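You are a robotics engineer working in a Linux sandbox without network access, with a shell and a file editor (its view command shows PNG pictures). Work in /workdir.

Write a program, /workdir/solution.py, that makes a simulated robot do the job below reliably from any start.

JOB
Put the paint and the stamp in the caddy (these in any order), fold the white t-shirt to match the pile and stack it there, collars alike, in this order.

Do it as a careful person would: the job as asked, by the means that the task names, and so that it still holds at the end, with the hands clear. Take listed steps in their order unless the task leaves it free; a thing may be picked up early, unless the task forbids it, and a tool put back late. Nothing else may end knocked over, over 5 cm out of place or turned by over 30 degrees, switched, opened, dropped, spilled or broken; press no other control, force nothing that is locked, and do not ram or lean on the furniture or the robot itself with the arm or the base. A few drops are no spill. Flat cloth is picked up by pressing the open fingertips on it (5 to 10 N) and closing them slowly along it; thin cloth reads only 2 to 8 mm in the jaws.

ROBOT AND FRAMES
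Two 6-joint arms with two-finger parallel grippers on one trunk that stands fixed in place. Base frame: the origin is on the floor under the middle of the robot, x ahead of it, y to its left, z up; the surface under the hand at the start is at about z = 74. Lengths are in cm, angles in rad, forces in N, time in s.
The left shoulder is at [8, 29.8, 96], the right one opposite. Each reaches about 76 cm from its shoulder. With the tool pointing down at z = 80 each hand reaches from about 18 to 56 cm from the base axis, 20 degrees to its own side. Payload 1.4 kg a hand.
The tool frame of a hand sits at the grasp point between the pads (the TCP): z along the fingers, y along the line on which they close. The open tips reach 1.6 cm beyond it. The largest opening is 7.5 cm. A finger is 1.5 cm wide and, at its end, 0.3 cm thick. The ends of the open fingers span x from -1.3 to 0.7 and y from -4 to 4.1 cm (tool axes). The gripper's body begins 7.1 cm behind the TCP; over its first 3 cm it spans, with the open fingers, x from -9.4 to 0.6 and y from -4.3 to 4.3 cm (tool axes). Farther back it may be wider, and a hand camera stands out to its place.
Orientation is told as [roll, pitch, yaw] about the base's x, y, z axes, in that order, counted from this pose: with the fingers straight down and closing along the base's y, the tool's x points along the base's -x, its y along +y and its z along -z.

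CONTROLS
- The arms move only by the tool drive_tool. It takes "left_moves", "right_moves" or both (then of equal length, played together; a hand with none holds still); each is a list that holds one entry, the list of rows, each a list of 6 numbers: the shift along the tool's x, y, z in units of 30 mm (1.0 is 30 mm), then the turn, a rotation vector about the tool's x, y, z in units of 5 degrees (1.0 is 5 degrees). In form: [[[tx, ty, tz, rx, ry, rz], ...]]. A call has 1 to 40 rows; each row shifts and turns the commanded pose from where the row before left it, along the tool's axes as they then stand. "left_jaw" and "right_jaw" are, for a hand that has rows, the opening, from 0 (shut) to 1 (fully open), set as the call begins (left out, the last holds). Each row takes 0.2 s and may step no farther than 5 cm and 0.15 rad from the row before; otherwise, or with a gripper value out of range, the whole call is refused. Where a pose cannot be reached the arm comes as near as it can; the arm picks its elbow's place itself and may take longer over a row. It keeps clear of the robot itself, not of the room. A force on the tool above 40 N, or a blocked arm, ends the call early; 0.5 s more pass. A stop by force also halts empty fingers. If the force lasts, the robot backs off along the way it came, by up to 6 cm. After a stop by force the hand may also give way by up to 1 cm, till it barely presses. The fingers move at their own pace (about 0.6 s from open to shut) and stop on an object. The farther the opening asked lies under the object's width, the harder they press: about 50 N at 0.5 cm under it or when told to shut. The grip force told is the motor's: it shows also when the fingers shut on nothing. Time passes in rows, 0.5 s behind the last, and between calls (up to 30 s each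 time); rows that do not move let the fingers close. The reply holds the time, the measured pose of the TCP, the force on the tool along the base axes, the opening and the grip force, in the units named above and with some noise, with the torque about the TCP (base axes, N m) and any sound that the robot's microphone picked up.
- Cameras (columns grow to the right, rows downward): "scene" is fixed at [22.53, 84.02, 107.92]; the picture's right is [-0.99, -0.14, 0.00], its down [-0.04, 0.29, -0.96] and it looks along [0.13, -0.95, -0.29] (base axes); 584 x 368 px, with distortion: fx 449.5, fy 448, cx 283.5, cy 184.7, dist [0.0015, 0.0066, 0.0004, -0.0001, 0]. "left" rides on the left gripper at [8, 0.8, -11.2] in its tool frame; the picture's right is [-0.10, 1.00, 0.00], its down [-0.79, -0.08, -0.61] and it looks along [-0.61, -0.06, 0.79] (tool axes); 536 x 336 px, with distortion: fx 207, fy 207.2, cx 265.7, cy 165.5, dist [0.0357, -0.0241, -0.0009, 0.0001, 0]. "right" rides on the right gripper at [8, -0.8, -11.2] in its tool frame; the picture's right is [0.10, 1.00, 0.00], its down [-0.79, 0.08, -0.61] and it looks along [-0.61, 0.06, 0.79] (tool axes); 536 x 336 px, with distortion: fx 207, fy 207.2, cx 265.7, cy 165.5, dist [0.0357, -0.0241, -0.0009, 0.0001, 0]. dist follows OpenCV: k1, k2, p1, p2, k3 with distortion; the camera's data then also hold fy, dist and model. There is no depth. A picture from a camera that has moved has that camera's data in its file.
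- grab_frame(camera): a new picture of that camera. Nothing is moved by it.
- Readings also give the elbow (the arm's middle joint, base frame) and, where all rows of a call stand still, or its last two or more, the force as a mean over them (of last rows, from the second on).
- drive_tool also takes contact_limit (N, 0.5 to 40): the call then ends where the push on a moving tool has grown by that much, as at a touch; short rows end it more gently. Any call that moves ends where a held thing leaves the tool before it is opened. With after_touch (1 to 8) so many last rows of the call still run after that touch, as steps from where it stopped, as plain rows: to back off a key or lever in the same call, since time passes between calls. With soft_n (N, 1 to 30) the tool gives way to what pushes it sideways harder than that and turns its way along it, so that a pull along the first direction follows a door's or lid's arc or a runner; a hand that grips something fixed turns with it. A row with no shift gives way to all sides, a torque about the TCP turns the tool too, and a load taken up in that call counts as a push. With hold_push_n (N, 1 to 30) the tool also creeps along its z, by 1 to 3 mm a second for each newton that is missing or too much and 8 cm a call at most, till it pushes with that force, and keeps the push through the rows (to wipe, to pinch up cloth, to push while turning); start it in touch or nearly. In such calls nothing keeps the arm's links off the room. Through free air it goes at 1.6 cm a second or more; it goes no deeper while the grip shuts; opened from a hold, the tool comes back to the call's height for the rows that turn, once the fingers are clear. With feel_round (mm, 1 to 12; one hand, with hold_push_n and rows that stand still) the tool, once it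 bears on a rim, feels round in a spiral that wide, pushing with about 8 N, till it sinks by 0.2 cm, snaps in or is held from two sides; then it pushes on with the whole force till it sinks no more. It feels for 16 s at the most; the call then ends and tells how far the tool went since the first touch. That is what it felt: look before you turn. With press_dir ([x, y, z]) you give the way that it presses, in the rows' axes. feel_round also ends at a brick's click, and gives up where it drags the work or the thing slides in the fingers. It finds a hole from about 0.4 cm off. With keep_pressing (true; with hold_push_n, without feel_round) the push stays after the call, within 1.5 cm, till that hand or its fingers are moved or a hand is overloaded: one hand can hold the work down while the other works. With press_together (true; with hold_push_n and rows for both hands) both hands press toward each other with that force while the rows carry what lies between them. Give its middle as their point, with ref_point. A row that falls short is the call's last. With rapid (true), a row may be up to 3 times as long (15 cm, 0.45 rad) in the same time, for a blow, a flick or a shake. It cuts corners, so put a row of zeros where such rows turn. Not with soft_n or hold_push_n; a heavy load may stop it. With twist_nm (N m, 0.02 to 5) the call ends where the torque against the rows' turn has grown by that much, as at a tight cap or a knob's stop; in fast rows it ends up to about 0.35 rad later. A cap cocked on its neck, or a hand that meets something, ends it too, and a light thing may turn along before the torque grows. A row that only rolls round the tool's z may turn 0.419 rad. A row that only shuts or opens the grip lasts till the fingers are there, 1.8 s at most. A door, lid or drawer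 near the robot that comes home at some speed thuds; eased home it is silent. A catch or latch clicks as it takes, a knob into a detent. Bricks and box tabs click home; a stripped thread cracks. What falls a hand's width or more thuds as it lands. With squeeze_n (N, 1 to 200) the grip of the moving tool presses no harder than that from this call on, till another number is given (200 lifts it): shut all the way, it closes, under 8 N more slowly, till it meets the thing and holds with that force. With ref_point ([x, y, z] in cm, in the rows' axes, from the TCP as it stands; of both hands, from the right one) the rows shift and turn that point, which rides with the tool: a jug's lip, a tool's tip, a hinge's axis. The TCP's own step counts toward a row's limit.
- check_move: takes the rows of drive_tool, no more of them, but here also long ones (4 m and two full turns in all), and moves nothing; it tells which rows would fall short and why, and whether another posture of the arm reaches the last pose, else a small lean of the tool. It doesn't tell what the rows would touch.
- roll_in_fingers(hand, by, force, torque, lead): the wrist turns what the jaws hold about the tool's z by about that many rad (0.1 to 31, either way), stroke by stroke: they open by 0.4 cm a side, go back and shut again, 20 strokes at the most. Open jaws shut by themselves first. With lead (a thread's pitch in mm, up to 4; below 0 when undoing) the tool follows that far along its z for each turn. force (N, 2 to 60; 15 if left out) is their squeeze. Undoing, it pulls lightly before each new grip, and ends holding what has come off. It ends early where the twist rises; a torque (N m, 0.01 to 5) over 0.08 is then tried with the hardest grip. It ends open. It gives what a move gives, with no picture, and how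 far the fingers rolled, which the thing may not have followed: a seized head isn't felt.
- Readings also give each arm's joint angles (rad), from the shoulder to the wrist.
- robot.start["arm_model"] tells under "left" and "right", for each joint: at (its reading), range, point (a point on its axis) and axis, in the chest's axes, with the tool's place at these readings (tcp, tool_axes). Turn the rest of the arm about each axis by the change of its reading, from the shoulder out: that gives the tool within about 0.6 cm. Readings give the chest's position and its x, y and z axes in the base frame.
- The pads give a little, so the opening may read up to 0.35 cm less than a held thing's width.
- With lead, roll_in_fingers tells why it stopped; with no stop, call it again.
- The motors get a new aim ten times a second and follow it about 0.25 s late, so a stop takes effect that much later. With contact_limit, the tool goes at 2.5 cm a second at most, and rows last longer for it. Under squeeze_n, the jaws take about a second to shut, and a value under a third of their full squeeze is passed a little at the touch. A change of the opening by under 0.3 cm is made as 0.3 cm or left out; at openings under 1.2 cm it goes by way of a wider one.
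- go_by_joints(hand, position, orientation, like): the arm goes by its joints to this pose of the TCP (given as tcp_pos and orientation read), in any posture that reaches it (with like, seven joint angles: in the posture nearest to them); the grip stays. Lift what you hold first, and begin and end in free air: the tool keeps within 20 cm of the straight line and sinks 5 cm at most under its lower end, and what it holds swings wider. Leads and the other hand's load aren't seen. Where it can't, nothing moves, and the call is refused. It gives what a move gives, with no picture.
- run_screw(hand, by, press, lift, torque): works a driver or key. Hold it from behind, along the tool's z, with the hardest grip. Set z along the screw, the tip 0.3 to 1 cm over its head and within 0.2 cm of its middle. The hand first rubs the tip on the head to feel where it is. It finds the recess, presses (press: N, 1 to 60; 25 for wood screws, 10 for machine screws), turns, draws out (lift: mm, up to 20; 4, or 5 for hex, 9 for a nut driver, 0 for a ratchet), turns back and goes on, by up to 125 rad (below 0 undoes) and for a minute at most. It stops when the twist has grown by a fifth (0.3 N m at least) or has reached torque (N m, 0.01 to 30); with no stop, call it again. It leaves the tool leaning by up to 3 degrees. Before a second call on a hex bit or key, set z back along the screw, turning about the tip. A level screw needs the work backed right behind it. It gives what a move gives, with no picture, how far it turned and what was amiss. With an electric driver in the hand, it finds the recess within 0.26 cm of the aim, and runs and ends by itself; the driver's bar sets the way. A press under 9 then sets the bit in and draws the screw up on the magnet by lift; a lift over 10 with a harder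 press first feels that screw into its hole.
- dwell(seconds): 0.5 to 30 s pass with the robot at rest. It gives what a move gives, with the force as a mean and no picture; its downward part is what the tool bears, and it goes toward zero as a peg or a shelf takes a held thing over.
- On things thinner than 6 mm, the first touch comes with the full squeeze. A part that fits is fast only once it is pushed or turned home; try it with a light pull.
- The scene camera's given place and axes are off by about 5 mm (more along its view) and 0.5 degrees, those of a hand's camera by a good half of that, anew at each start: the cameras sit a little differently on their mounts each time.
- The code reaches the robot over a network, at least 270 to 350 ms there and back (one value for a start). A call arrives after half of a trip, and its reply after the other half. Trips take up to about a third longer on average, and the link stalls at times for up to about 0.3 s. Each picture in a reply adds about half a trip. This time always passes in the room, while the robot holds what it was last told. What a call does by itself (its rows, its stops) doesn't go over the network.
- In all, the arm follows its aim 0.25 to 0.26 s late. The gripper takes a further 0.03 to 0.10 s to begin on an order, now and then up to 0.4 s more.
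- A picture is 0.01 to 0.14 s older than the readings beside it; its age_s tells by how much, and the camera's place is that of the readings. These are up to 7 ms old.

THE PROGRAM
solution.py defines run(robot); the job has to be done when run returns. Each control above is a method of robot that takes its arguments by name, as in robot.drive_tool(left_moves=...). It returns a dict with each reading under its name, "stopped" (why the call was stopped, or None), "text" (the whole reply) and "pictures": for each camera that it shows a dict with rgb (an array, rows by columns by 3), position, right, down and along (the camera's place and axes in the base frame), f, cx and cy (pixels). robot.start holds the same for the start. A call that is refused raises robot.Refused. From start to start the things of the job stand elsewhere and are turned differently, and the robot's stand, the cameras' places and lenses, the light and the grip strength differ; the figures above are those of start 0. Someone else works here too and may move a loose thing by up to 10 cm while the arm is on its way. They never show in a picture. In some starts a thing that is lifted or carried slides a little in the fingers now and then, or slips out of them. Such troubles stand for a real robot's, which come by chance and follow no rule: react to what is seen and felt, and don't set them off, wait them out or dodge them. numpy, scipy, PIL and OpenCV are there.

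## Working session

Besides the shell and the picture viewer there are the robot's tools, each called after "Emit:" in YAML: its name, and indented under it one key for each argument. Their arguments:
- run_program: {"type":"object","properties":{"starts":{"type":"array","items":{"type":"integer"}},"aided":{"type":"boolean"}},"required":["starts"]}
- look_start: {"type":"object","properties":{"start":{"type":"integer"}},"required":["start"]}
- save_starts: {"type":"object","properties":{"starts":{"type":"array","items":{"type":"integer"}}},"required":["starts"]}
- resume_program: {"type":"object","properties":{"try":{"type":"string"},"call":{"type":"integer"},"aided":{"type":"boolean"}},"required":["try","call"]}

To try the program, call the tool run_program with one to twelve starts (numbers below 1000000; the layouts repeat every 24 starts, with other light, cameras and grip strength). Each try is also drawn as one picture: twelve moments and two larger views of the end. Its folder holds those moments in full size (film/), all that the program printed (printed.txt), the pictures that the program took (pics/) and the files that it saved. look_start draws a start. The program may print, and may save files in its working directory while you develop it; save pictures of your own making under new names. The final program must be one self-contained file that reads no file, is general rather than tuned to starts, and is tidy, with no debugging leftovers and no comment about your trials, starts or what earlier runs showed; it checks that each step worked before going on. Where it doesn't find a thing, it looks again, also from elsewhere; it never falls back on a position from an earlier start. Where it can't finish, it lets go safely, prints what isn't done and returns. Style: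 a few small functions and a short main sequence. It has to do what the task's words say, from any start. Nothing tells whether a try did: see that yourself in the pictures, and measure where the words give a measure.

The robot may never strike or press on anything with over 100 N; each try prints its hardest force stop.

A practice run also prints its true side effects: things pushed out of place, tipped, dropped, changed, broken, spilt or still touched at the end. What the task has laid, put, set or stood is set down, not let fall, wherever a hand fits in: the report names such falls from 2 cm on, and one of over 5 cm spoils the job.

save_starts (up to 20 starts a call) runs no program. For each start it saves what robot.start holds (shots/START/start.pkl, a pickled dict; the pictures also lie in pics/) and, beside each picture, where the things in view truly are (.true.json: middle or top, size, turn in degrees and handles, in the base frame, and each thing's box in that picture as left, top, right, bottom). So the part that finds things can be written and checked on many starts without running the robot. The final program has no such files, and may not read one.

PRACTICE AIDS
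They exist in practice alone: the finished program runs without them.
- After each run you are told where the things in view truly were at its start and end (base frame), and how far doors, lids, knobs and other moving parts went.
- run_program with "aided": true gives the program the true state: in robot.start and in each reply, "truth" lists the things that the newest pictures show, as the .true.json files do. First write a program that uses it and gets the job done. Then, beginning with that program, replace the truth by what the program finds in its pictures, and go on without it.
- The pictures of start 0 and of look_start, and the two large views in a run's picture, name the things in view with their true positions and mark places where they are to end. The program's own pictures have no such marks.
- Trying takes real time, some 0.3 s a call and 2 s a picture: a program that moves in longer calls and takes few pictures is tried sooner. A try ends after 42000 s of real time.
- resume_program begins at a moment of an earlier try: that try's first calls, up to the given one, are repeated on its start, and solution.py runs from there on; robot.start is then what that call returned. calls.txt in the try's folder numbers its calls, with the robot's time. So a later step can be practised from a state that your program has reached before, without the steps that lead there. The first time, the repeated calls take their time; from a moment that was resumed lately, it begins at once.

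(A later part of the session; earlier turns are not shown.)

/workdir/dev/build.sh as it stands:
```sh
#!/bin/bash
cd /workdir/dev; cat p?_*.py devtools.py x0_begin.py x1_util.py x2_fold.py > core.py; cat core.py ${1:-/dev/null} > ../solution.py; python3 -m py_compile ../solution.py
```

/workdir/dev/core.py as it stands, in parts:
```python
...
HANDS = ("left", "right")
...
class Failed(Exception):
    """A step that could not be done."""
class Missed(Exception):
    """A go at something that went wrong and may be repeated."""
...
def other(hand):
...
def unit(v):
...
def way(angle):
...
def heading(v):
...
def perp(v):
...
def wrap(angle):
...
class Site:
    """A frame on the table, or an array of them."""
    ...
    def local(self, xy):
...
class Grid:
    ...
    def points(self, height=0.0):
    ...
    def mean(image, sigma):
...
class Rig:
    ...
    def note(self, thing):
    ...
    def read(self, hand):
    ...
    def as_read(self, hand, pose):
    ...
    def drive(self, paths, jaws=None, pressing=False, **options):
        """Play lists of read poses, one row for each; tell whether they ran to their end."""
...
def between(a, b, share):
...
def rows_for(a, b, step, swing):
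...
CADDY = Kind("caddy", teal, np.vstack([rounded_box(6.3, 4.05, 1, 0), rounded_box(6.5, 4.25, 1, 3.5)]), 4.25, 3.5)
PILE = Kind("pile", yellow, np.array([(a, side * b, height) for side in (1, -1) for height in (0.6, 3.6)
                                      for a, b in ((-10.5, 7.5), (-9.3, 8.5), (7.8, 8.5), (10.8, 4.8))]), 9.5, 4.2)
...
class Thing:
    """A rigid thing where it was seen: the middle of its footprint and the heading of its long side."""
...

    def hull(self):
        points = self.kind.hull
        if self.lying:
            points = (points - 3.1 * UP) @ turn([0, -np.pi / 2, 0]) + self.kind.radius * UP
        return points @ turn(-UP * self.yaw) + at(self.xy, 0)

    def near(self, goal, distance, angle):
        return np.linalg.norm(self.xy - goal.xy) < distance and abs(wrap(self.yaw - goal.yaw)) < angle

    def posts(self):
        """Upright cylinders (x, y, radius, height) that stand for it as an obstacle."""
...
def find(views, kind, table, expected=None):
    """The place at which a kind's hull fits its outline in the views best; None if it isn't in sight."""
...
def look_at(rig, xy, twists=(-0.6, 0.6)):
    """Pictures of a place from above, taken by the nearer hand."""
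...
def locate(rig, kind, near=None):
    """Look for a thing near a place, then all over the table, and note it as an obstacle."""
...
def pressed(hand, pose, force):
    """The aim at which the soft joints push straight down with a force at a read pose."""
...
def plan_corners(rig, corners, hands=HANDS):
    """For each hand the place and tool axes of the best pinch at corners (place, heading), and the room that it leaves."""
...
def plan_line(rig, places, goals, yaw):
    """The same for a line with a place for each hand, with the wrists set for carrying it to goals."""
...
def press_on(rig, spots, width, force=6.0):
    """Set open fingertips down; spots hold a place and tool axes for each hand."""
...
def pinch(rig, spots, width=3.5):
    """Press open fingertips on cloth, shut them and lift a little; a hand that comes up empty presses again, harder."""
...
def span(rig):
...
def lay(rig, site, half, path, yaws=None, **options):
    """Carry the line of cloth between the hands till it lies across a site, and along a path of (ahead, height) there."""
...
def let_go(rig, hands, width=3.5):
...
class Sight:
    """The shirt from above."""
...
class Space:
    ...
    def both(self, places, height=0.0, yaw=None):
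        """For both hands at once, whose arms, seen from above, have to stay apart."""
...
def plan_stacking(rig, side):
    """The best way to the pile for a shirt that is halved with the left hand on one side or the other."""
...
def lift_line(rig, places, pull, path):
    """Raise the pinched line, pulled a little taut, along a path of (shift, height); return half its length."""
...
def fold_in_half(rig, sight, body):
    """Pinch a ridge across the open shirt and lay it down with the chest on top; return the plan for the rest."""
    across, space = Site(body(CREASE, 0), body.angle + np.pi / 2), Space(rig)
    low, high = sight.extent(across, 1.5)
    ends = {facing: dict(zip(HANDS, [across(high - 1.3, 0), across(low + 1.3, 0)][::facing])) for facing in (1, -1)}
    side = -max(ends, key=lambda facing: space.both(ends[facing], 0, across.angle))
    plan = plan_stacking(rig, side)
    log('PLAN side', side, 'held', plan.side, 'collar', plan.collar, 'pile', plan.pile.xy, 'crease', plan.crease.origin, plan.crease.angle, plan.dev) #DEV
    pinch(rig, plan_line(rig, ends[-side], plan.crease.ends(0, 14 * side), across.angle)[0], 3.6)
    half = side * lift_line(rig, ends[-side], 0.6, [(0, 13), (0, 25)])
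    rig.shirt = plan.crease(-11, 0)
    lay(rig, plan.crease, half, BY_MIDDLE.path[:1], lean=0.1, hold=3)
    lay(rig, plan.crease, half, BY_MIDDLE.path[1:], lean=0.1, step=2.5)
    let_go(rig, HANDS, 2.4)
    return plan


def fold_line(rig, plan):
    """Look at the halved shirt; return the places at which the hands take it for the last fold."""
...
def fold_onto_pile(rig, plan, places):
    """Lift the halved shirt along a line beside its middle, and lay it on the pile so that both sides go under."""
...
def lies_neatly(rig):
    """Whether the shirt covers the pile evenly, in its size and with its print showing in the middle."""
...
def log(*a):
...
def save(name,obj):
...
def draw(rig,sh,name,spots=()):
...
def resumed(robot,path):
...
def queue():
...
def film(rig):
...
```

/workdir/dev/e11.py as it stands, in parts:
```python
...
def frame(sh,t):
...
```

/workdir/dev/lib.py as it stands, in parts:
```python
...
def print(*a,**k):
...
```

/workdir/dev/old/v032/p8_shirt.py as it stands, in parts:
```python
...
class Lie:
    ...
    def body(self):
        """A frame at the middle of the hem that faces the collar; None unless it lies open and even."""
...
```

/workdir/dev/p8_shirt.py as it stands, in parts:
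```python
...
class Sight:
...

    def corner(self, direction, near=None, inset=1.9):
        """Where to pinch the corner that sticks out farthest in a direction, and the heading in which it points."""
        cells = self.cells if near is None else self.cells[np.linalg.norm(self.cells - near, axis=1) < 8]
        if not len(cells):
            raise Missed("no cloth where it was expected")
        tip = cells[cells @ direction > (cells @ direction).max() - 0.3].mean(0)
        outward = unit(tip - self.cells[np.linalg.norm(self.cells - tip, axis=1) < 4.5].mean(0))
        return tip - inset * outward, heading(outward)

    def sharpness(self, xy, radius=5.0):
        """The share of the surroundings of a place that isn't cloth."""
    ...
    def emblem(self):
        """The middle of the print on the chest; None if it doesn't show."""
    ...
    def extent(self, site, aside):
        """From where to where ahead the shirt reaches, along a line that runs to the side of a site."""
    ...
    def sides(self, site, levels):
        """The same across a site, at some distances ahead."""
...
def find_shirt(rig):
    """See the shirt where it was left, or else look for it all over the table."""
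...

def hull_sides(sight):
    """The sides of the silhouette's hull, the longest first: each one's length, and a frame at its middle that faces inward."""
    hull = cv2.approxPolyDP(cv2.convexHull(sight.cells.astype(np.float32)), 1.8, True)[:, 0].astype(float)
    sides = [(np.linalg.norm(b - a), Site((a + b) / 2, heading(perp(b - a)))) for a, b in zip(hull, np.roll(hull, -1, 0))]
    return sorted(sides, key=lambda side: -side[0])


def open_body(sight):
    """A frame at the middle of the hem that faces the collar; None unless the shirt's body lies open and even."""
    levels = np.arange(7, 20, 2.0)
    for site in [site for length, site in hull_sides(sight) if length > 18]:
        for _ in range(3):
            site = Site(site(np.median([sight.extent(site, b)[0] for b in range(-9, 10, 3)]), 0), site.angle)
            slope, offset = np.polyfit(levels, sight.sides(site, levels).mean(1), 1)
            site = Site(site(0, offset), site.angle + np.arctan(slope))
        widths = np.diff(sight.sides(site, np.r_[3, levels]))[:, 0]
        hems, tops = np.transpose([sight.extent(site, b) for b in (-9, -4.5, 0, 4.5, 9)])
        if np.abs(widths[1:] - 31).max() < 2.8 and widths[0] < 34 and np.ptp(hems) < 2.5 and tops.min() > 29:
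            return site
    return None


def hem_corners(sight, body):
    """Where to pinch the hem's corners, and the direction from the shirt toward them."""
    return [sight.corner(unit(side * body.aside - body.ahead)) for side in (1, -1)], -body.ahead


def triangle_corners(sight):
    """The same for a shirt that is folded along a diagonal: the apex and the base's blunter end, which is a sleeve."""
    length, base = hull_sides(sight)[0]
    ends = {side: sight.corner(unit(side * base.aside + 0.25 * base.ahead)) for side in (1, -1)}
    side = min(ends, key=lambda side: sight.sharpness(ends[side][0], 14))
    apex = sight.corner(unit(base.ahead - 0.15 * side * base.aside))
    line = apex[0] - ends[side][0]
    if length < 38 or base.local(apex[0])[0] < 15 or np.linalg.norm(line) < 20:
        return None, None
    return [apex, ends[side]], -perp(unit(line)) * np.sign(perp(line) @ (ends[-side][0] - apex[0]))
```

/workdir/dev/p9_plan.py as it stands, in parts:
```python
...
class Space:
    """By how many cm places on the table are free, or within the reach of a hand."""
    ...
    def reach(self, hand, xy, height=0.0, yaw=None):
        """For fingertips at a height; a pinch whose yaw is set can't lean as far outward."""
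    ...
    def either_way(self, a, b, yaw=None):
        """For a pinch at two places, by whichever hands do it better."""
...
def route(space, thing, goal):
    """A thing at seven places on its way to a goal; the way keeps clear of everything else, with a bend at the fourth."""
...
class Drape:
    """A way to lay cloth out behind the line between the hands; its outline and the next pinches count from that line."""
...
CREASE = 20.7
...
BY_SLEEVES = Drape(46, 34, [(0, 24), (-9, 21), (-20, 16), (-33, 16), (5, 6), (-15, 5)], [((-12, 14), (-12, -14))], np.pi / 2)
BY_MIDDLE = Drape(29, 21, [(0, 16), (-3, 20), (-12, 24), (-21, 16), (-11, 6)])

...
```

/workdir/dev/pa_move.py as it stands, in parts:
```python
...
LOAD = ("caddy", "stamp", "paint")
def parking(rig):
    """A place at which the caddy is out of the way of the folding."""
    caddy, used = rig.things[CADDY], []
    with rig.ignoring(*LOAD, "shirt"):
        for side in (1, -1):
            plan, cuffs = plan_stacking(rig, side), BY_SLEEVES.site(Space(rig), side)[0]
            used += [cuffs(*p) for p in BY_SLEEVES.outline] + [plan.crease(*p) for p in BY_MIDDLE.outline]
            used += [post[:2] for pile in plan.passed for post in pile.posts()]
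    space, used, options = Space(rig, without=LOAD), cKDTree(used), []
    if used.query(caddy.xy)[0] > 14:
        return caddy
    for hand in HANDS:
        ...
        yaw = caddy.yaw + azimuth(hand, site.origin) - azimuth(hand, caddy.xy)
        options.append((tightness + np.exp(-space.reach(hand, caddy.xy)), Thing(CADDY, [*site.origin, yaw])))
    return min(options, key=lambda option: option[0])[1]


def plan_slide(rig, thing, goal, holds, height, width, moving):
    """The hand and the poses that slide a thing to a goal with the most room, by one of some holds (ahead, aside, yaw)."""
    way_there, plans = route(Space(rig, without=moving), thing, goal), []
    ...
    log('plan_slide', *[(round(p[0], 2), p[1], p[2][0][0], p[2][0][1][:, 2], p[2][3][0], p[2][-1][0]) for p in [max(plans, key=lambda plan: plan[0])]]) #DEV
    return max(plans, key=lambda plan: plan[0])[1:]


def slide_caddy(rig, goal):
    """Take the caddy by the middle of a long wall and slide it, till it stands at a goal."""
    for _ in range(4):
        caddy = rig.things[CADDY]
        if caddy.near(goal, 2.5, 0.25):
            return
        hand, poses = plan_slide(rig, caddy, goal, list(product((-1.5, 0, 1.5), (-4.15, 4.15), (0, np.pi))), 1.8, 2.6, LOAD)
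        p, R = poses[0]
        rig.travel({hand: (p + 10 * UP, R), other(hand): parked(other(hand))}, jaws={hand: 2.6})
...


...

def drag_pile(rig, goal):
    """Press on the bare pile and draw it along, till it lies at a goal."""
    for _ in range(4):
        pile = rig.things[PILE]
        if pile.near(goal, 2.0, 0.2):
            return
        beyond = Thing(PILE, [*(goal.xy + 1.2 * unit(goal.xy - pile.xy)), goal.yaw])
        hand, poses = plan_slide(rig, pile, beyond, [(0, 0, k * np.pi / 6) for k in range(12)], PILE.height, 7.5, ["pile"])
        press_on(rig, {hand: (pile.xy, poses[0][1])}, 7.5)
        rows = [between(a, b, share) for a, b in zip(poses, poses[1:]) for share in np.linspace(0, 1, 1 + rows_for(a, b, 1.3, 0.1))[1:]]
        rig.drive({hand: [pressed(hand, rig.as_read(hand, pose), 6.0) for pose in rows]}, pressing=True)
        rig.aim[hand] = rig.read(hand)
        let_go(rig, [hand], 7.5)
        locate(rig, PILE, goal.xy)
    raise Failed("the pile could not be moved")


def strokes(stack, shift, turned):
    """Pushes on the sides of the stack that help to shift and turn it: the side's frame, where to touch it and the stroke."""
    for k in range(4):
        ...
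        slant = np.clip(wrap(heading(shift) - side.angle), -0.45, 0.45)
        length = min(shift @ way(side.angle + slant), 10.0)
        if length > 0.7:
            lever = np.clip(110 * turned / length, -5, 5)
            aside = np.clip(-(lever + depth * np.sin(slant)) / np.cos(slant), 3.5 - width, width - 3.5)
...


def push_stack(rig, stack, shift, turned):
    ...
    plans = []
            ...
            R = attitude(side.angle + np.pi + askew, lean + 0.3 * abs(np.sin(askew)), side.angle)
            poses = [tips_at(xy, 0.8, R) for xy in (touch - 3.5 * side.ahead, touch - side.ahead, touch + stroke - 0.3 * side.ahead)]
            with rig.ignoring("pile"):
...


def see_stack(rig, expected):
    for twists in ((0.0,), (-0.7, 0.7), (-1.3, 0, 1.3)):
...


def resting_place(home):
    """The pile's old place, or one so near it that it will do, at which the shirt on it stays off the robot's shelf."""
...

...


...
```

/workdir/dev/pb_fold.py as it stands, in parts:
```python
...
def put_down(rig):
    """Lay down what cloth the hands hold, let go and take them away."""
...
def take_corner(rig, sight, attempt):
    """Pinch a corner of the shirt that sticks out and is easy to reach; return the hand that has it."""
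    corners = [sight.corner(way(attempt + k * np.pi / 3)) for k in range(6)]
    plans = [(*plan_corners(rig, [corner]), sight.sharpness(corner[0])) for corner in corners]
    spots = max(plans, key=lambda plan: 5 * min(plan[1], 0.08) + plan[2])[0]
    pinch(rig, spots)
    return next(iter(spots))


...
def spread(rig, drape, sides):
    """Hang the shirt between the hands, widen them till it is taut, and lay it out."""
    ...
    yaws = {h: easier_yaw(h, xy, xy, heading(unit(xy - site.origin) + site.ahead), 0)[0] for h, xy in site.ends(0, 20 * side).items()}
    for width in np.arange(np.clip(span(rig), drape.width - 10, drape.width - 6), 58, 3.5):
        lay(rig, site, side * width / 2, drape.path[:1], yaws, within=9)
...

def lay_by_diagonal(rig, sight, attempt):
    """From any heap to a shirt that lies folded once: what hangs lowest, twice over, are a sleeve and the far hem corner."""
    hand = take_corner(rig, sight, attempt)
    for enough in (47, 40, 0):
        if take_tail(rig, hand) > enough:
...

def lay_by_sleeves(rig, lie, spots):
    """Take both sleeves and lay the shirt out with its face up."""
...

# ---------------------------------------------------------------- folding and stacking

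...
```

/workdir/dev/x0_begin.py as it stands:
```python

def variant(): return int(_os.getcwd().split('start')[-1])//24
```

View /workdir/dev/v.png

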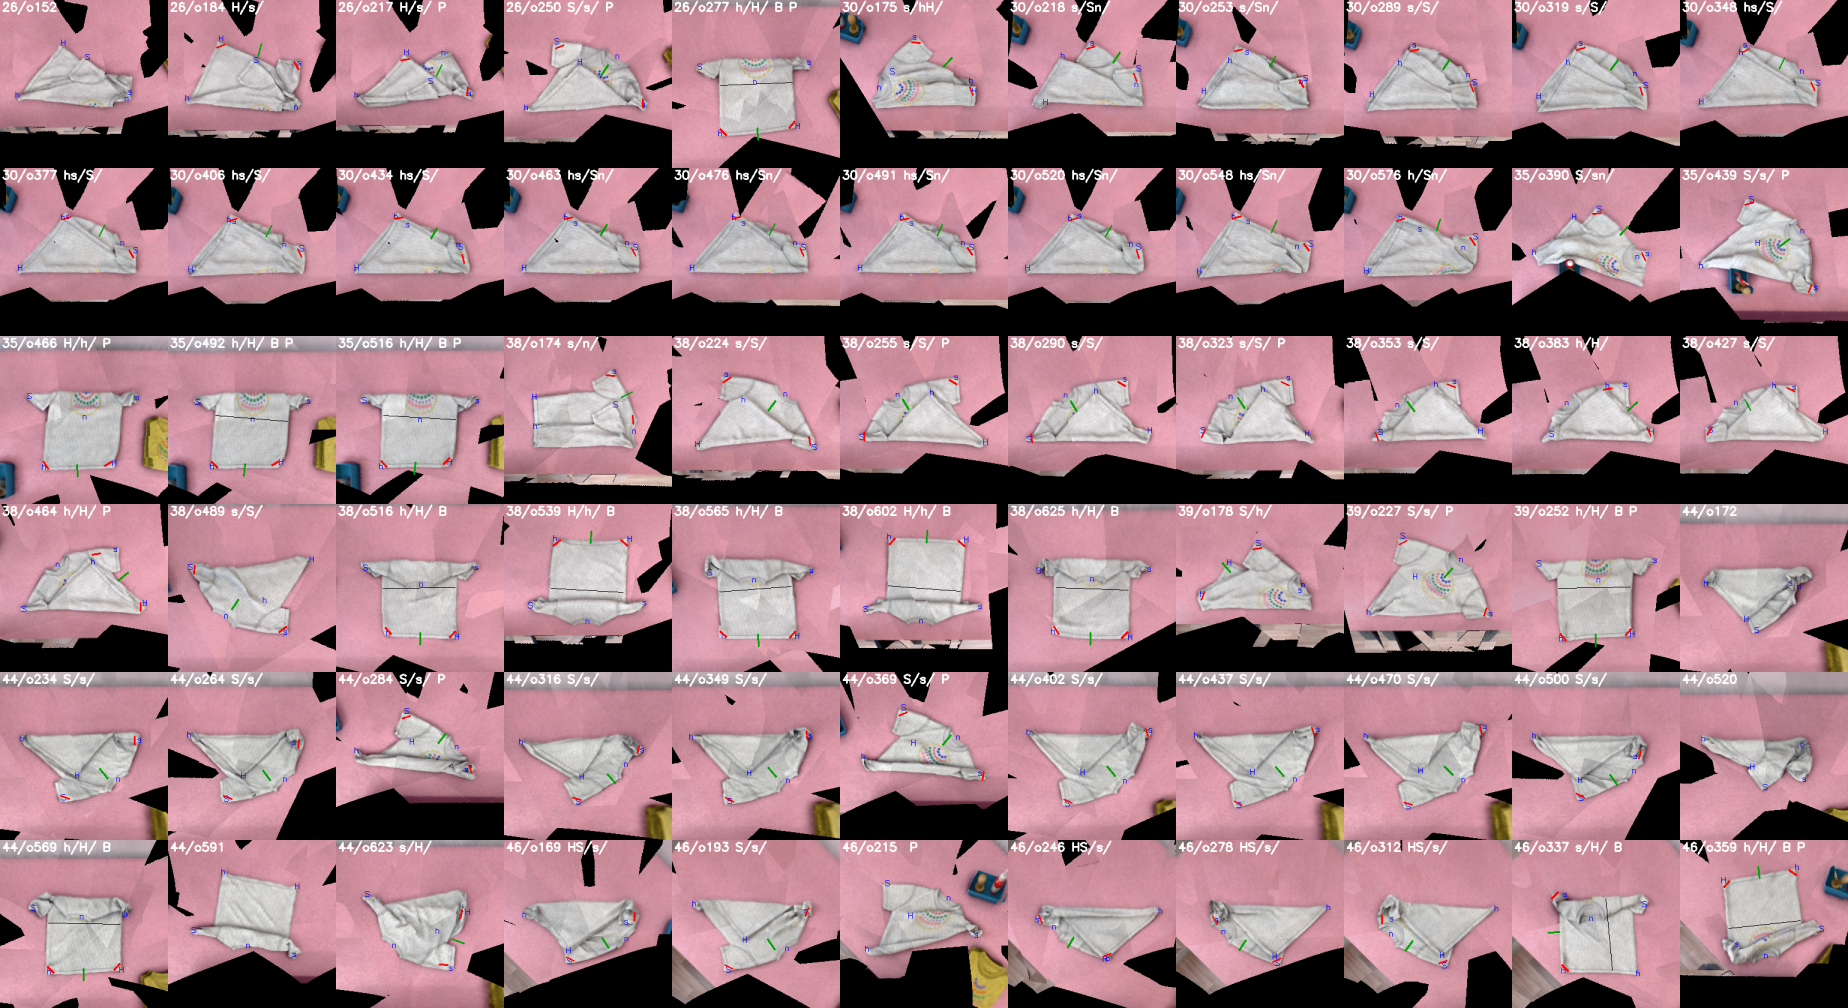

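```bash
cd /workdir/dev; python3 - <<'E'
s=open('p8_shirt.py').read()
i=s.index("def hull_sides")
s=s[:i]+'''def open_body(sight):
    """A frame at the middle of the hem that faces the collar; None unless the shirt lies open, with its sleeves out."""
    hull, levels = sight.hull(), np.arange(7, 20, 2.0)
    for site in [Site((a + b) / 2, heading(perp(b - a))) for a, b in zip(hull, np.roll(hull, -1, 0)) if np.linalg.norm(b - a) > 18]:
        for _ in range(3):
            site = Site(site(np.median([sight.extent(site, b)[0] for b in range(-9, 10, 3)]), 0), site.angle)
            slope, offset = np.polyfit(levels, sight.sides(site, levels).mean(1), 1)
            site = Site(site(0, offset), site.angle + np.arctan(slope))
        widths, sleeves = np.diff(sight.sides(site, levels)), np.abs(sight.sides(site, range(22, 44))).max(0)
        hems, tops = np.transpose([sight.extent(site, b) for b in (-9, -4.5, 0, 4.5, 9)])
        if np.abs(widths - 31).max() < 2.8 and sleeves.min() > 17.5 and np.ptp(hems) < 2.5 and tops.min() > 28:
            return site
    return None


def hem_corners(sight, body):
    """Where to pinch the hem's corners, and the direction from the shirt toward them."""
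    return [sight.corner(unit(side * body.aside - body.ahead)) for side in (1, -1)], -body.ahead


def triangle_corners(sight):
    """The same for a shirt that is folded along a diagonal: its apex and that end which looks like a sleeve."""
    hull = sight.hull()
    a, b = hull[list(np.unravel_index(np.argmax(cdist(hull, hull)), (len(hull),) * 2))]
    base = Site((a + b) / 2, heading(perp(b - a) * np.sign(perp(b - a) @ (sight.middle - a))))
    apex = sight.corner(base.ahead)
    ends = [sight.corner(unit(side * base.aside + 0.25 * base.ahead)) for side in (1, -1)]
    sleeve, hem = sorted(ends, key=lambda end: 100 * sight.sharpness(end[0], 14) - np.linalg.norm(end[0] - apex[0]))
    line = apex[0] - sleeve[0]
    if np.linalg.norm(b - a) < 42 or base.local(apex[0])[0] < 14 or np.linalg.norm(line) < 20:
        return None, None
    return [apex, sleeve], -perp(unit(line)) * np.sign(perp(line) @ (hem[0] - apex[0]))
'''
s=s.replace('''    def corner(self, direction, near=None, inset=1.9):
        """Where to pinch the corner that sticks out farthest in a direction, and the heading in which it points."""
        cells = self.cells if near is None else self.cells[np.linalg.norm(self.cells - near, axis=1) < 8]
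        if not len(cells):
            raise Missed("no cloth where it was expected")
        tip = cells[cells @ direction > (cells @ direction).max() - 0.3].mean(0)
''','''    def hull(self):
        return cv2.approxPolyDP(cv2.convexHull(self.cells.astype(np.float32)), 1.8, True)[:, 0].astype(float)

    def corner(self, direction, inset=1.9):
        """Where to pinch the corner that sticks out farthest in a direction, and the heading in which it points."""
        if not self.area:
            raise Missed("no cloth where it was expected")
        far = self.cells @ direction
        tip = self.cells[(far > far.max() - 0.3) & (np.linalg.norm(self.cells - self.cells[np.argmax(far)], axis=1) < 3)].mean(0)
''')
open('p8_shirt.py','w').write(s)
E
./build.sh; python3 t26.py 11 '032_start*/o*.pkl'
```

```text
(no output)
```

View /workdir/dev/v.png

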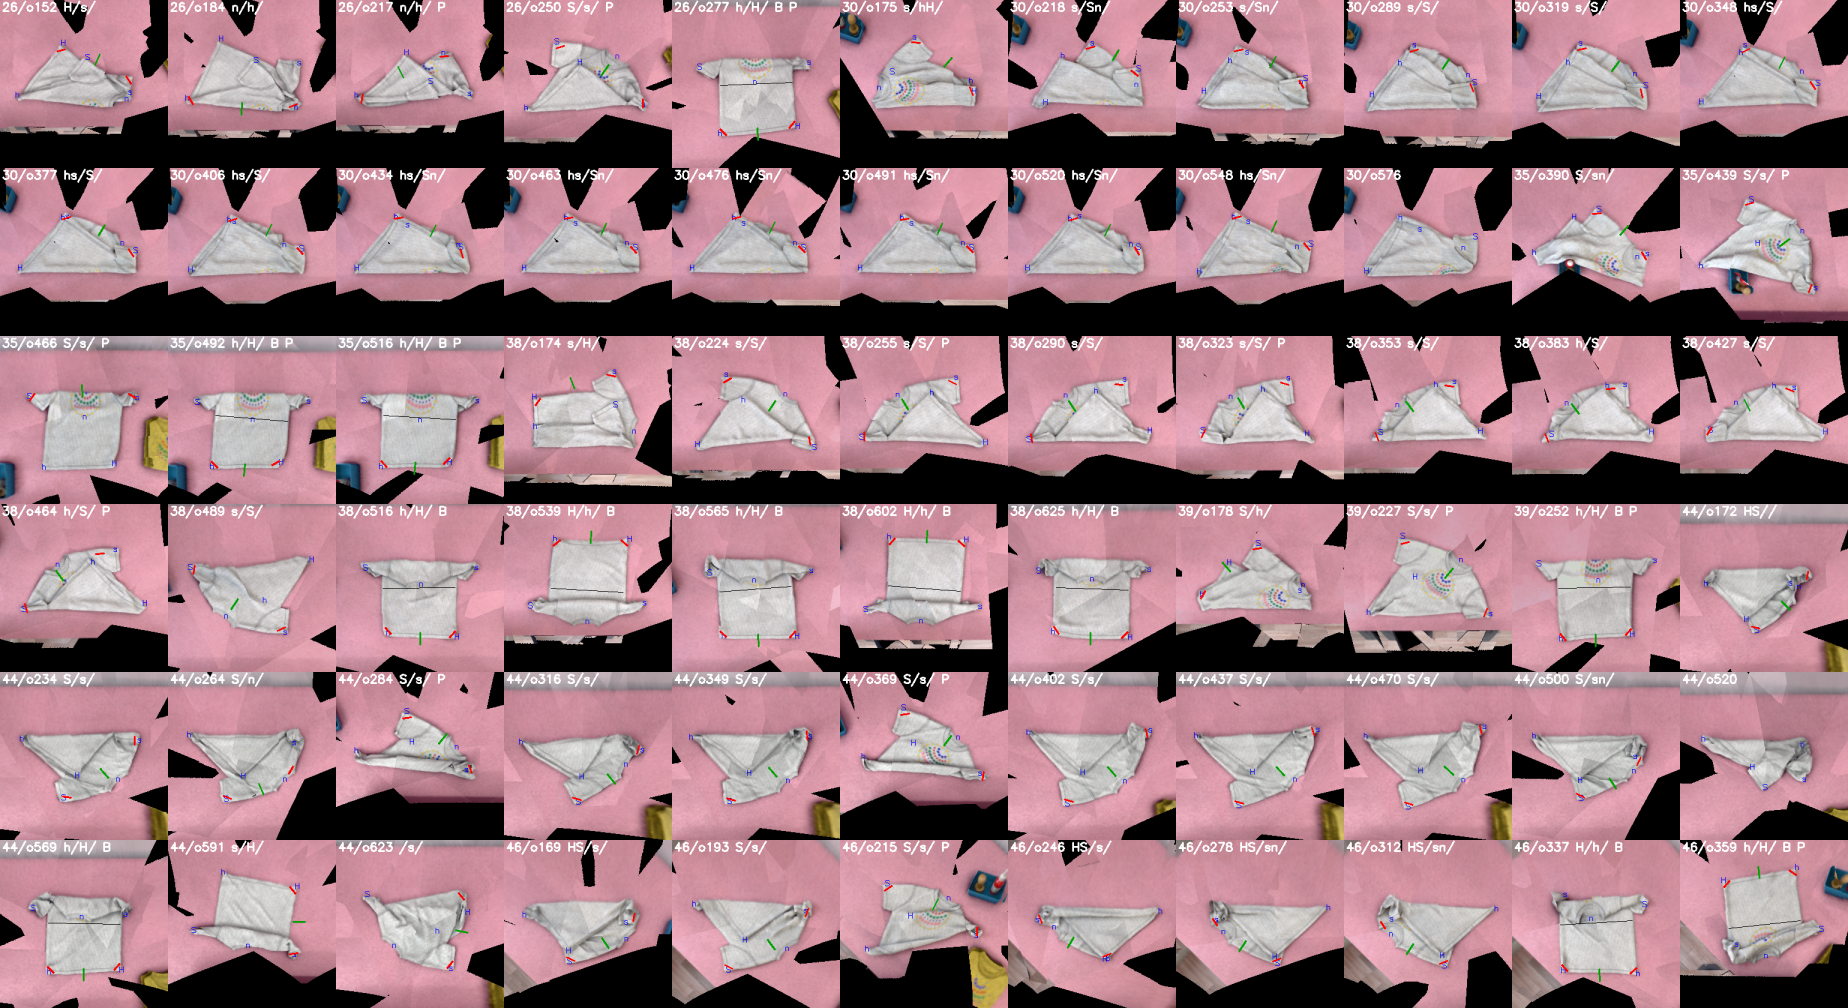

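```bash
cd /workdir/dev; python3 - <<'E'
import re
def sub(fn,a,b):
    s=open(fn).read(); assert s.count(a)==1,(fn,a,s.count(a)); open(fn,'w').write(s.replace(a,b))
sub('p8_shirt.py','''    base = Site((a + b) / 2, heading(perp(b - a) * np.sign(perp(b - a) @ (sight.middle - a))))
''','''    base = Site((a + b) / 2, heading(perp(b - a) * max((hull - a) @ perp(b - a), key=abs)))
''')
sub('p8_shirt.py','for b in (-9, -4.5, 0, 4.5, 9)])','for b in (-8, -4, 0, 4, 8)])')
# drapes
sub('p9_plan.py','''BY_MIDDLE =''','''BY_HEM = Drape(29, 42, [(0, 16), (-14, 16), (-28, 22), (-36, 23), (-42, 8), (-20, 5)], [((-20, 14), (-20, -14))], np.pi / 2)
BY_MIDDLE =''')
s=open('pb_fold.py').read()
i=s.index('def lay_by_sleeves'); j=s.index('# ---------------------------------------------------------------- folding and stacking')
s=s[:i]+'''def lay_by_corners(rig, spots, outward, drape, flip):
    """Take two corners that lie outward from the shirt and lay it out again, with the same face up or the other."""
    facing = np.sign(perp(outward) @ (spots["left"][0] - spots["right"][0]))
    pinch(rig, spots)
    spread(rig, drape, [-facing if flip else facing])


def open_out(rig):
    """Handle the shirt till it lies open with its face up; return its sight and its frame."""
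    in_a_row = 0
    for attempt in range(12):
        sight = find_shirt(rig)
        body, face_up = open_body(sight), sight.emblem() is not None
        corners, outward = hem_corners(sight, body) if body else triangle_corners(sight)
        spots, room = plan_corners(rig, corners) if corners else (None, -1)
        log('LIE', attempt, 'area', sight.area, 'face', face_up, 'body', bool(body), 'corners', bool(corners), round(room, 2)); draw(rig, sight, f'o{rig.robot.n}', corners or ()) #DEV
        if body and face_up and Space(rig).either_way(body(CREASE, 14), body(CREASE, -14), body.angle + np.pi / 2) > -3:
            return sight, body
        in_a_row = in_a_row + 1 if room > -0.02 and in_a_row < (5 if body else 2) else 0
        try:
            if in_a_row:
                lay_by_corners(rig, spots, outward, BY_HEM if body else BY_SLEEVES, body and not face_up)
            else:
                lay_by_diagonal(rig, sight, attempt)
        except Missed as trouble: #DEV
            log('MISSED', trouble); put_down(rig) #DEV
        except Missed:
            put_down(rig)
    raise Failed("the shirt could not be opened out")


'''+s[j:]
s=s.replace('for enough in (47, 40, 0):','for enough in (47, 45.5, 45.5, 0):')
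s=s.replace('np.clip(span(rig), drape.width - 10, drape.width - 6)','np.clip(span(rig), min(drape.width - 6, 30), drape.width - 2)')
s=s.replace('''    spots = max(plans, key=lambda plan: 5 * min(plan[1], 0.08) + plan[2])[0]
''','''    spots = sorted(plans, key=lambda plan: 5 * min(plan[1], 0.08) + plan[2])[-1 - attempt % 2][0]
''')
s=s.replace('corners = [sight.corner(way(attempt + k * np.pi / 3)) for k in range(6)]','corners = [sight.corner(way(attempt + k * 2 * np.pi / 5)) for k in range(5)]')
open('pb_fold.py','w').write(s)

s=open('pa_move.py').read()
i=s.index('def drag_pile'); j=s.index('def strokes')
s=s[:i]+'''def drag_pile(rig, goal):
    """Press on the bare pile ahead of its middle and draw it along, till it lies at a goal; tell whether it does."""
    for _ in range(3):
        pile = rig.things[PILE]
        if pile.near(goal, 3.0, np.pi):
            return True
        toward = unit(route(Space(rig, without=["pile"]), pile, goal)[3].xy - pile.xy)
        lead, beyond = pile.site.local(pile.xy + 3.5 * toward), Thing(PILE, [*(goal.xy + 2.2 * unit(goal.xy - pile.xy)), pile.yaw])
        _, hand, poses = plan_slide(rig, pile, beyond, [(*lead, k * np.pi / 6) for k in range(12)], PILE.height, 0.0, ["pile"])
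        press_on(rig, {hand: (pile.site(*lead), poses[0][1])}, 0.0)
        rows = [between(a, b, share) for a, b in zip(poses, poses[1:]) for share in np.linspace(0, 1, 1 + rows_for(a, b, 1.3, 0.1))[1:]]
        rig.drive({hand: [pressed(hand, rig.as_read(hand, pose), 6.0) for pose in rows]}, pressing=True)
        rig.aim[hand] = rig.read(hand)
        let_go(rig, [hand], 0.0)
        see_again(rig, Thing(PILE, [*goal.xy, pile.yaw]))
    return rig.things[PILE].near(goal, 5.0, np.pi)


'''+s[j:]
i=s.index('def see_stack'); j=s.index('def resting_place')
s=s[:i]+'''def see_again(rig, expected):
    """Find the pile near where it should have got to; it hasn't turned by as much as an eighth."""
    for twists in ((-0.6, 0.6), (-1.3, 0, 1.3)):
        found = find(look_at(rig, expected.xy, twists), expected.kind, rig.table, expected)
        log('see_again', found and (found.xy, round(np.degrees(found.yaw)), found.misfit), 'TRUE', [(t['centre'], t['yaw'] + 90) for t in rig.robot.truth or [] if 'yellow' in t['name']]) #DEV
        if found and found.misfit < 0.8:
            return rig.note(Thing(found.kind, [*found.xy, expected.yaw + wrap(4 * (found.yaw - expected.yaw)) / 4]))
    found = locate(rig, expected.kind)
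    return rig.note(Thing(found.kind, [*found.xy, expected.yaw + wrap(4 * (found.yaw - expected.yaw)) / 4]))


'''+s[j:]
s=s.replace('see_stack(','see_again(')
s=s.replace("    return max(plans, key=lambda plan: plan[0])[1:]\n\n\ndef slide_caddy","    return max(plans, key=lambda plan: plan[0])\n\n\ndef plan_caddy(rig, goal):\n    return plan_slide(rig, rig.things[CADDY], goal, list(product((-1.5, 0, 1.5), (-4.15, 4.15), (0, np.pi))), 1.8, 2.6, LOAD)\n\n\ndef slide_caddy")
s=s.replace('''        caddy = rig.things[CADDY]
        if caddy.near(goal, 2.5, 0.25):
            return
        hand, poses = plan_slide(rig, caddy, goal, list(product((-1.5, 0, 1.5), (-4.15, 4.15), (0, np.pi))), 1.8, 2.6, LOAD)
''','''        if rig.things[CADDY].near(goal, 2.5, 0.25):
            return
        _, hand, poses = plan_caddy(rig, goal)
''')
s=s.replace('''        options.append((tightness + np.exp(-space.reach(hand, caddy.xy)), Thing(CADDY, [*site.origin, yaw])))
''','''        goal = Thing(CADDY, [*site.origin, yaw])
        options.append((tightness - 100 * min(plan_caddy(rig, goal)[0], 0.1), goal))
''')
s=s.replace('length = min(shift @ way(side.angle + slant), 10.0)','length = min(shift @ way(side.angle + slant), 8.0)')
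s=s.replace('lever = np.clip(110 * turned / length, -5, 5)','lever = np.clip(80 * turned / length, -5, 5)')
s=s.replace('(touch - 3.5 * side.ahead, touch - side.ahead, touch + stroke - 0.3 * side.ahead)','(touch - 4.2 * side.ahead, touch - 1.5 * side.ahead, touch + stroke - 1.0 * side.ahead)')
open('pa_move.py','w').write(s)
E
./build.sh; python3 t26.py 11 '032_start26/o*.pkl' '013_start*/o*.pkl' '02*/o*.pkl'; grep -n "drag_pile" p*.py
```

```text
pa_move.py:74:def drag_pile(rig, goal):
pb_fold.py:192:    drag_pile(rig, home)
pb_fold.py:202:            drag_pile(rig, plan.pile)
pc_main.py:11:        (push_home if ground(rig, rig.shirt) else drag_pile)(rig, home)
```

View /workdir/dev/v.png

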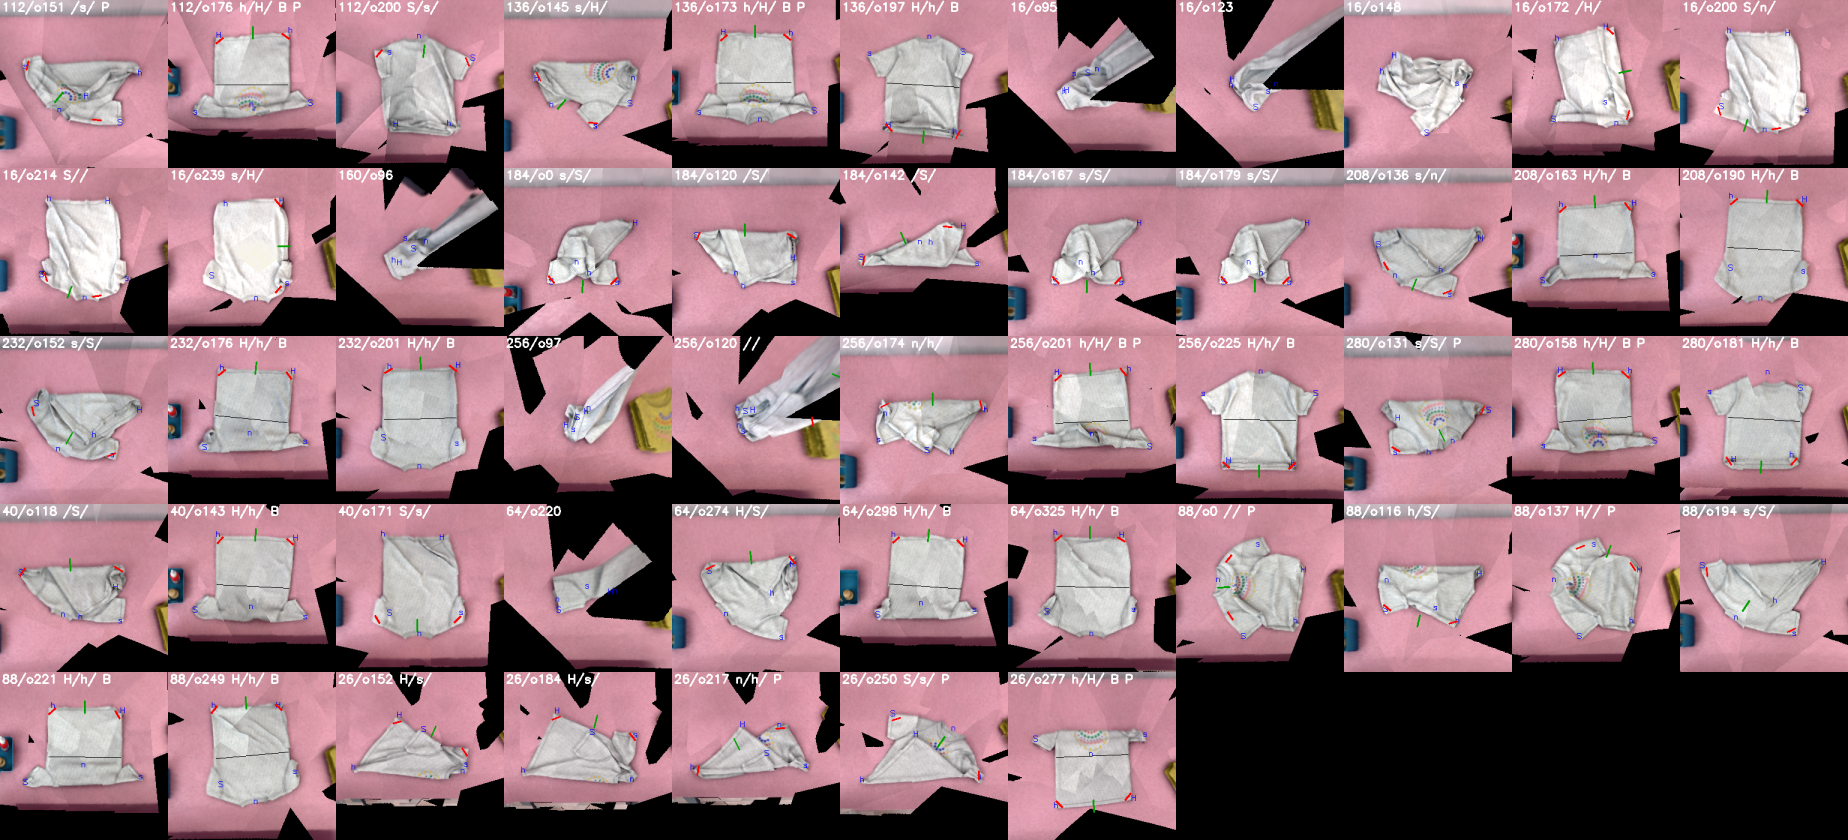

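```bash
cd /workdir/dev; sed -n '250,256p' ../runs/032_start39/calls.txt | cut -c1-150; cat > e20.py <<'E'

def run(robot):
    P=queue(); rig,views,t=resumed(robot,P['from'])
    globals().update(P.get('g',{}))
    if 'path' in P: BY_MIDDLE.path=P['path']
    try:
        sight=Sight(rig,views,rig.shirt); body=open_body(sight)
        across, space = Site(body(CREASE, 0), body.angle + np.pi / 2), Space(rig)
        low, high = sight.extent(across, 1.5)
        ends = {facing: dict(zip(HANDS, [across(high - 1.3, 0), across(low + 1.3, 0)][::facing])) for facing in (1, -1)}
        side = -max(ends, key=lambda facing: space.both(ends[facing], 0, across.angle))
        plan = plan_stacking(rig, side)
        log('PLAN side', side, 'held', plan.side, 'collar', plan.collar, 'pile', plan.pile.xy, 'crease', plan.crease.origin, plan.crease.angle, plan.dev)
        pinch(rig, plan_line(rig, ends[-side], plan.crease.ends(0, 14 * side), across.angle)[0], 3.6)
        half = side * lift_line(rig, ends[-side], 0.6, [(0, 13), (0, 25)])
        rig.shirt = plan.crease(-11, 0)
        lay(rig, plan.crease, half, BY_MIDDLE.path[:1], lean=0.1, hold=3); film(rig)
        for k in P.get('cuts',[[1,9]]):
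            lay(rig, plan.crease, half, BY_MIDDLE.path[k[0]:k[1]], lean=0.1, step=2.5); film(rig)
        let_go(rig, HANDS, 2.4)
        places = fold_line(rig, plan); rig.plan=plan; rig.places=places
        if P.get('on'):
            drag_pile(rig, plan.pile); save(f'd{rig.robot.n}',(rig,[],None))
            fold_onto_pile(rig, plan, places)
            lies_neatly(rig)
    except Exception as e:
        import traceback; log(traceback.format_exc()); print('CRASH',repr(e)[:100])
E
./build.sh e20.py; echo '[{"from":"032_start39/o252","cuts":[[1,2],[2,3],[3,9]]}]' > queue.json
```

```text
250 503.8 s grab_frame
251 507.1 s drive_tool
252 507.5 s grab_frame
253 513.5 s drive_tool
254 514.6 s drive_tool
255 516.4 s drive_tool
256 522.2 s drive_tool
```

Emit:
resume_program:
  try: "032_start39"
  call: 252
  aided: true

```text
start 39: the program ran to its end; ended at 552 s after 24 calls; force stops 0; side effects: paint caddy was pushed out of place; picture: runs/033_start39/film.png
truly, at the start (base frame, cm): paint middle [37.4, 14.3, 78.7], turned -74.0 degrees; caddy top [48.8, 20.9, 74.4], turned -167.0 degrees; stamp middle [27.7, 6.9, 77.1], turned 59.0 degrees; white t-shirt middle [44.1, -11.9, 76.2], its own corners (two of the hem, then the upper outer ends) [[38.6, -12.8, 74.3], [44.6, -11.5, 74.2], [45.5, -18.8, 74.1], [43.1, 0.3, 74.2]], the middle of its top edge [49.5, -9.8, 74.2], 22% lying open; caddy middle [48.8, 20.9, 75.7], turned -167.0 degrees
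truly, at the end (base frame, cm): paint middle [48.9, 54.3, 79.1], turned -45.0 degrees; caddy top [47.0, 57.1, 74.4], turned -120.0 degrees; stamp middle [44.5, 59.3, 77.5], turned 146.0 degrees; white t-shirt middle [41.7, 17.7, 74.8], its own corners (two of the hem, then the upper outer ends) [[45.2, 34.3, 74.2], [51.1, 4.2, 74.1], [48.2, 1.8, 74.1], [41.6, 35.2, 74.1]], the middle of its top edge [53.6, 20.7, 74.2], 52% lying open; caddy middle [47.0, 57.1, 75.7], turned -120.0 degrees; folded yellow t-shirt middle [54.6, -49.8, 77.1], turned -64.0 degrees; folded yellow t-shirt middle [55.3, -49.2, 75.0], turned -67.0 degrees
```

```bash
cd /workdir/runs/033_start39; cut -c1-220 log.txt | grep -v see_shirt; ls; cd /workdir/dev; python3 mo.py 2 1.5 '033_start39/s*.png'
```

```text
PARAMS {'from': '032_start39/o252', 'cuts': [[1, 2], [2, 3], [3, 9]]}
PLAN side -1 held -1 collar 1 pile [ 44. -12.] crease [32. 16.] 3.316125578789226 [np.float64(4.394570617675112), np.float64(3.183697060562551), np.float64(3.2142837081206226), np.float64(0.43490028381347656), np.int64(6
#1 t=512.3 w=5 pinch/press_on/travel | l [58.61  8.67 79.92] F[-4.3, 1.8, -0.2] o3.58 g0.1 | r [ 58.67 -21.24  79.25] F[-1.5, 0.5, -0.6] o3.6 g0.0
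#2 t=513.3 w=6 pinch/press_on/move | l [58.6   8.85 78.  ] F[4.0, -2.0, 0.7] o3.58 g0.1 | r [ 58.89 -21.22  78.03] F[-5.1, -0.7, 1.5] o3.6 g0.0
#3 t=515.2 w=15 pinch/press_on | l [58.42  8.74 75.89] F[-7.1, 1.9, 6.8] o3.58 g0.0 | r [ 58.76 -21.06  75.56] F[3.9, 0.5, 6.8] o3.6 g0.2
#4 t=521.0 w=64 pinch/grip | l [58.12  8.6  75.88] F[0.5, -0.6, 6.8] o0.43 g9.3 | r [ 58.49 -21.09  75.54] F[-3.5, -0.9, 5.5] o0.48 g7.4
#5 t=522.8 w=79 pinch/move | l [58.11  8.78 77.28] F[-3.3, 1.0, -1.1] o0.41 g9.4 | r [ 58.5  -21.32  77.22] F[8.1, 1.0, -2.3] o0.46 g6.9
#6 t=525.5 w=96 lift_line/sweep/move | l [57.9   8.92 99.51] F[-7.6, 3.6, -3.5] o0.38 g8.6 | r [ 58.34 -21.39  99.78] F[3.3, 1.3, -0.1] o0.43 g5.7
#7 t=529.1 w=117 lay/sweep/move | l [ 55.36  35.28 100.45] F[1.3, 0.9, 0.2] o0.38 g8.6 | r [ 59.96   5.33 100.27] F[-2.6, -1.9, -1.8] o0.43 g6.0
FILM ([[54.8, 34.3, 78.5], [60.2, 4.9, 81.2], [61.5, 3.0, 84.0], [53.5, 38.1, 85.2]], [59.7, 20.7, 77.7], 100.7)
#9 t=531.8 w=135 lay/sweep/move | l [45.99 33.65 90.64] F[5.9, -0.9, -0.3] o0.38 g8.9 | r [50.95  3.7  90.68] F[5.3, 4.3, 1.1] o0.43 g5.6
FILM ([[48.9, 34.2, 74.2], [53.1, 4.4, 74.1], [51.8, 2.4, 74.1], [44.1, 36.0, 74.6]], [58.2, 21.2, 74.2], 90.4)
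#11 t=535.0 w=160 lay/sweep/move | l [34.27 31.49 78.8 ] F[3.2, -0.5, -0.3] o0.38 g8.6 | r [39.61  2.22 78.69] F[0.2, -0.4, 0.8] o0.43 g5.4
FILM ([[48.7, 34.1, 74.2], [52.9, 4.6, 74.1], [50.9, 2.0, 74.1], [43.9, 35.7, 74.1]], [56.3, 20.8, 74.2], 78.1)
#13 t=537.1 w=177 lay/sweep/move | l [29.85 30.74 76.83] F[1.6, -0.5, 0.7] o0.38 g8.0 | r [35.15  1.73 76.98] F[5.0, 4.6, -1.3] o0.46 g6.2
FILM ([[45.1, 34.3, 74.2], [51.0, 4.2, 74.2], [48.2, 1.8, 74.1], [41.6, 35.2, 74.1]], [53.5, 20.7, 74.2], 76.5)
#15 t=538.8 w=190 let_go/grip | l [29.17 30.83 76.69] F[1.3, 0.3, -0.6] o2.4 g0.1 | r [34.82  1.3  76.79] F[0.7, -0.8, 0.6] o2.45 g0.0
#16 t=540.2 w=195 let_go/move | l [29.06 30.91 84.48] F[-2.2, -0.3, -0.7] o2.4 g0.2 | r [35.03  1.32 84.41] F[-0.1, -0.5, -1.3] o2.45 g0.1
HALVED [31.28 15.86] 3.3366905107478946 depths [22.01 22.13 21.94] edges [-16.13  16.13] print 521 [-8.86 -0.08] area 770.8125
TRUTH h24 [[45.2, 34.3, 74.2], [51.1, 4.2, 74.1], [48.2, 1.8, 74.1], [41.6, 35.2, 74.1]] [53.6, 20.7, 74.2] 0.52 76.5 area 770.8125 {}
calls.txt
film
film.png
h24.pkl
h24.png
log.txt
pics
printed.txt
s11.png
s13.png
s7.png
s9.png
solution.py
v
```

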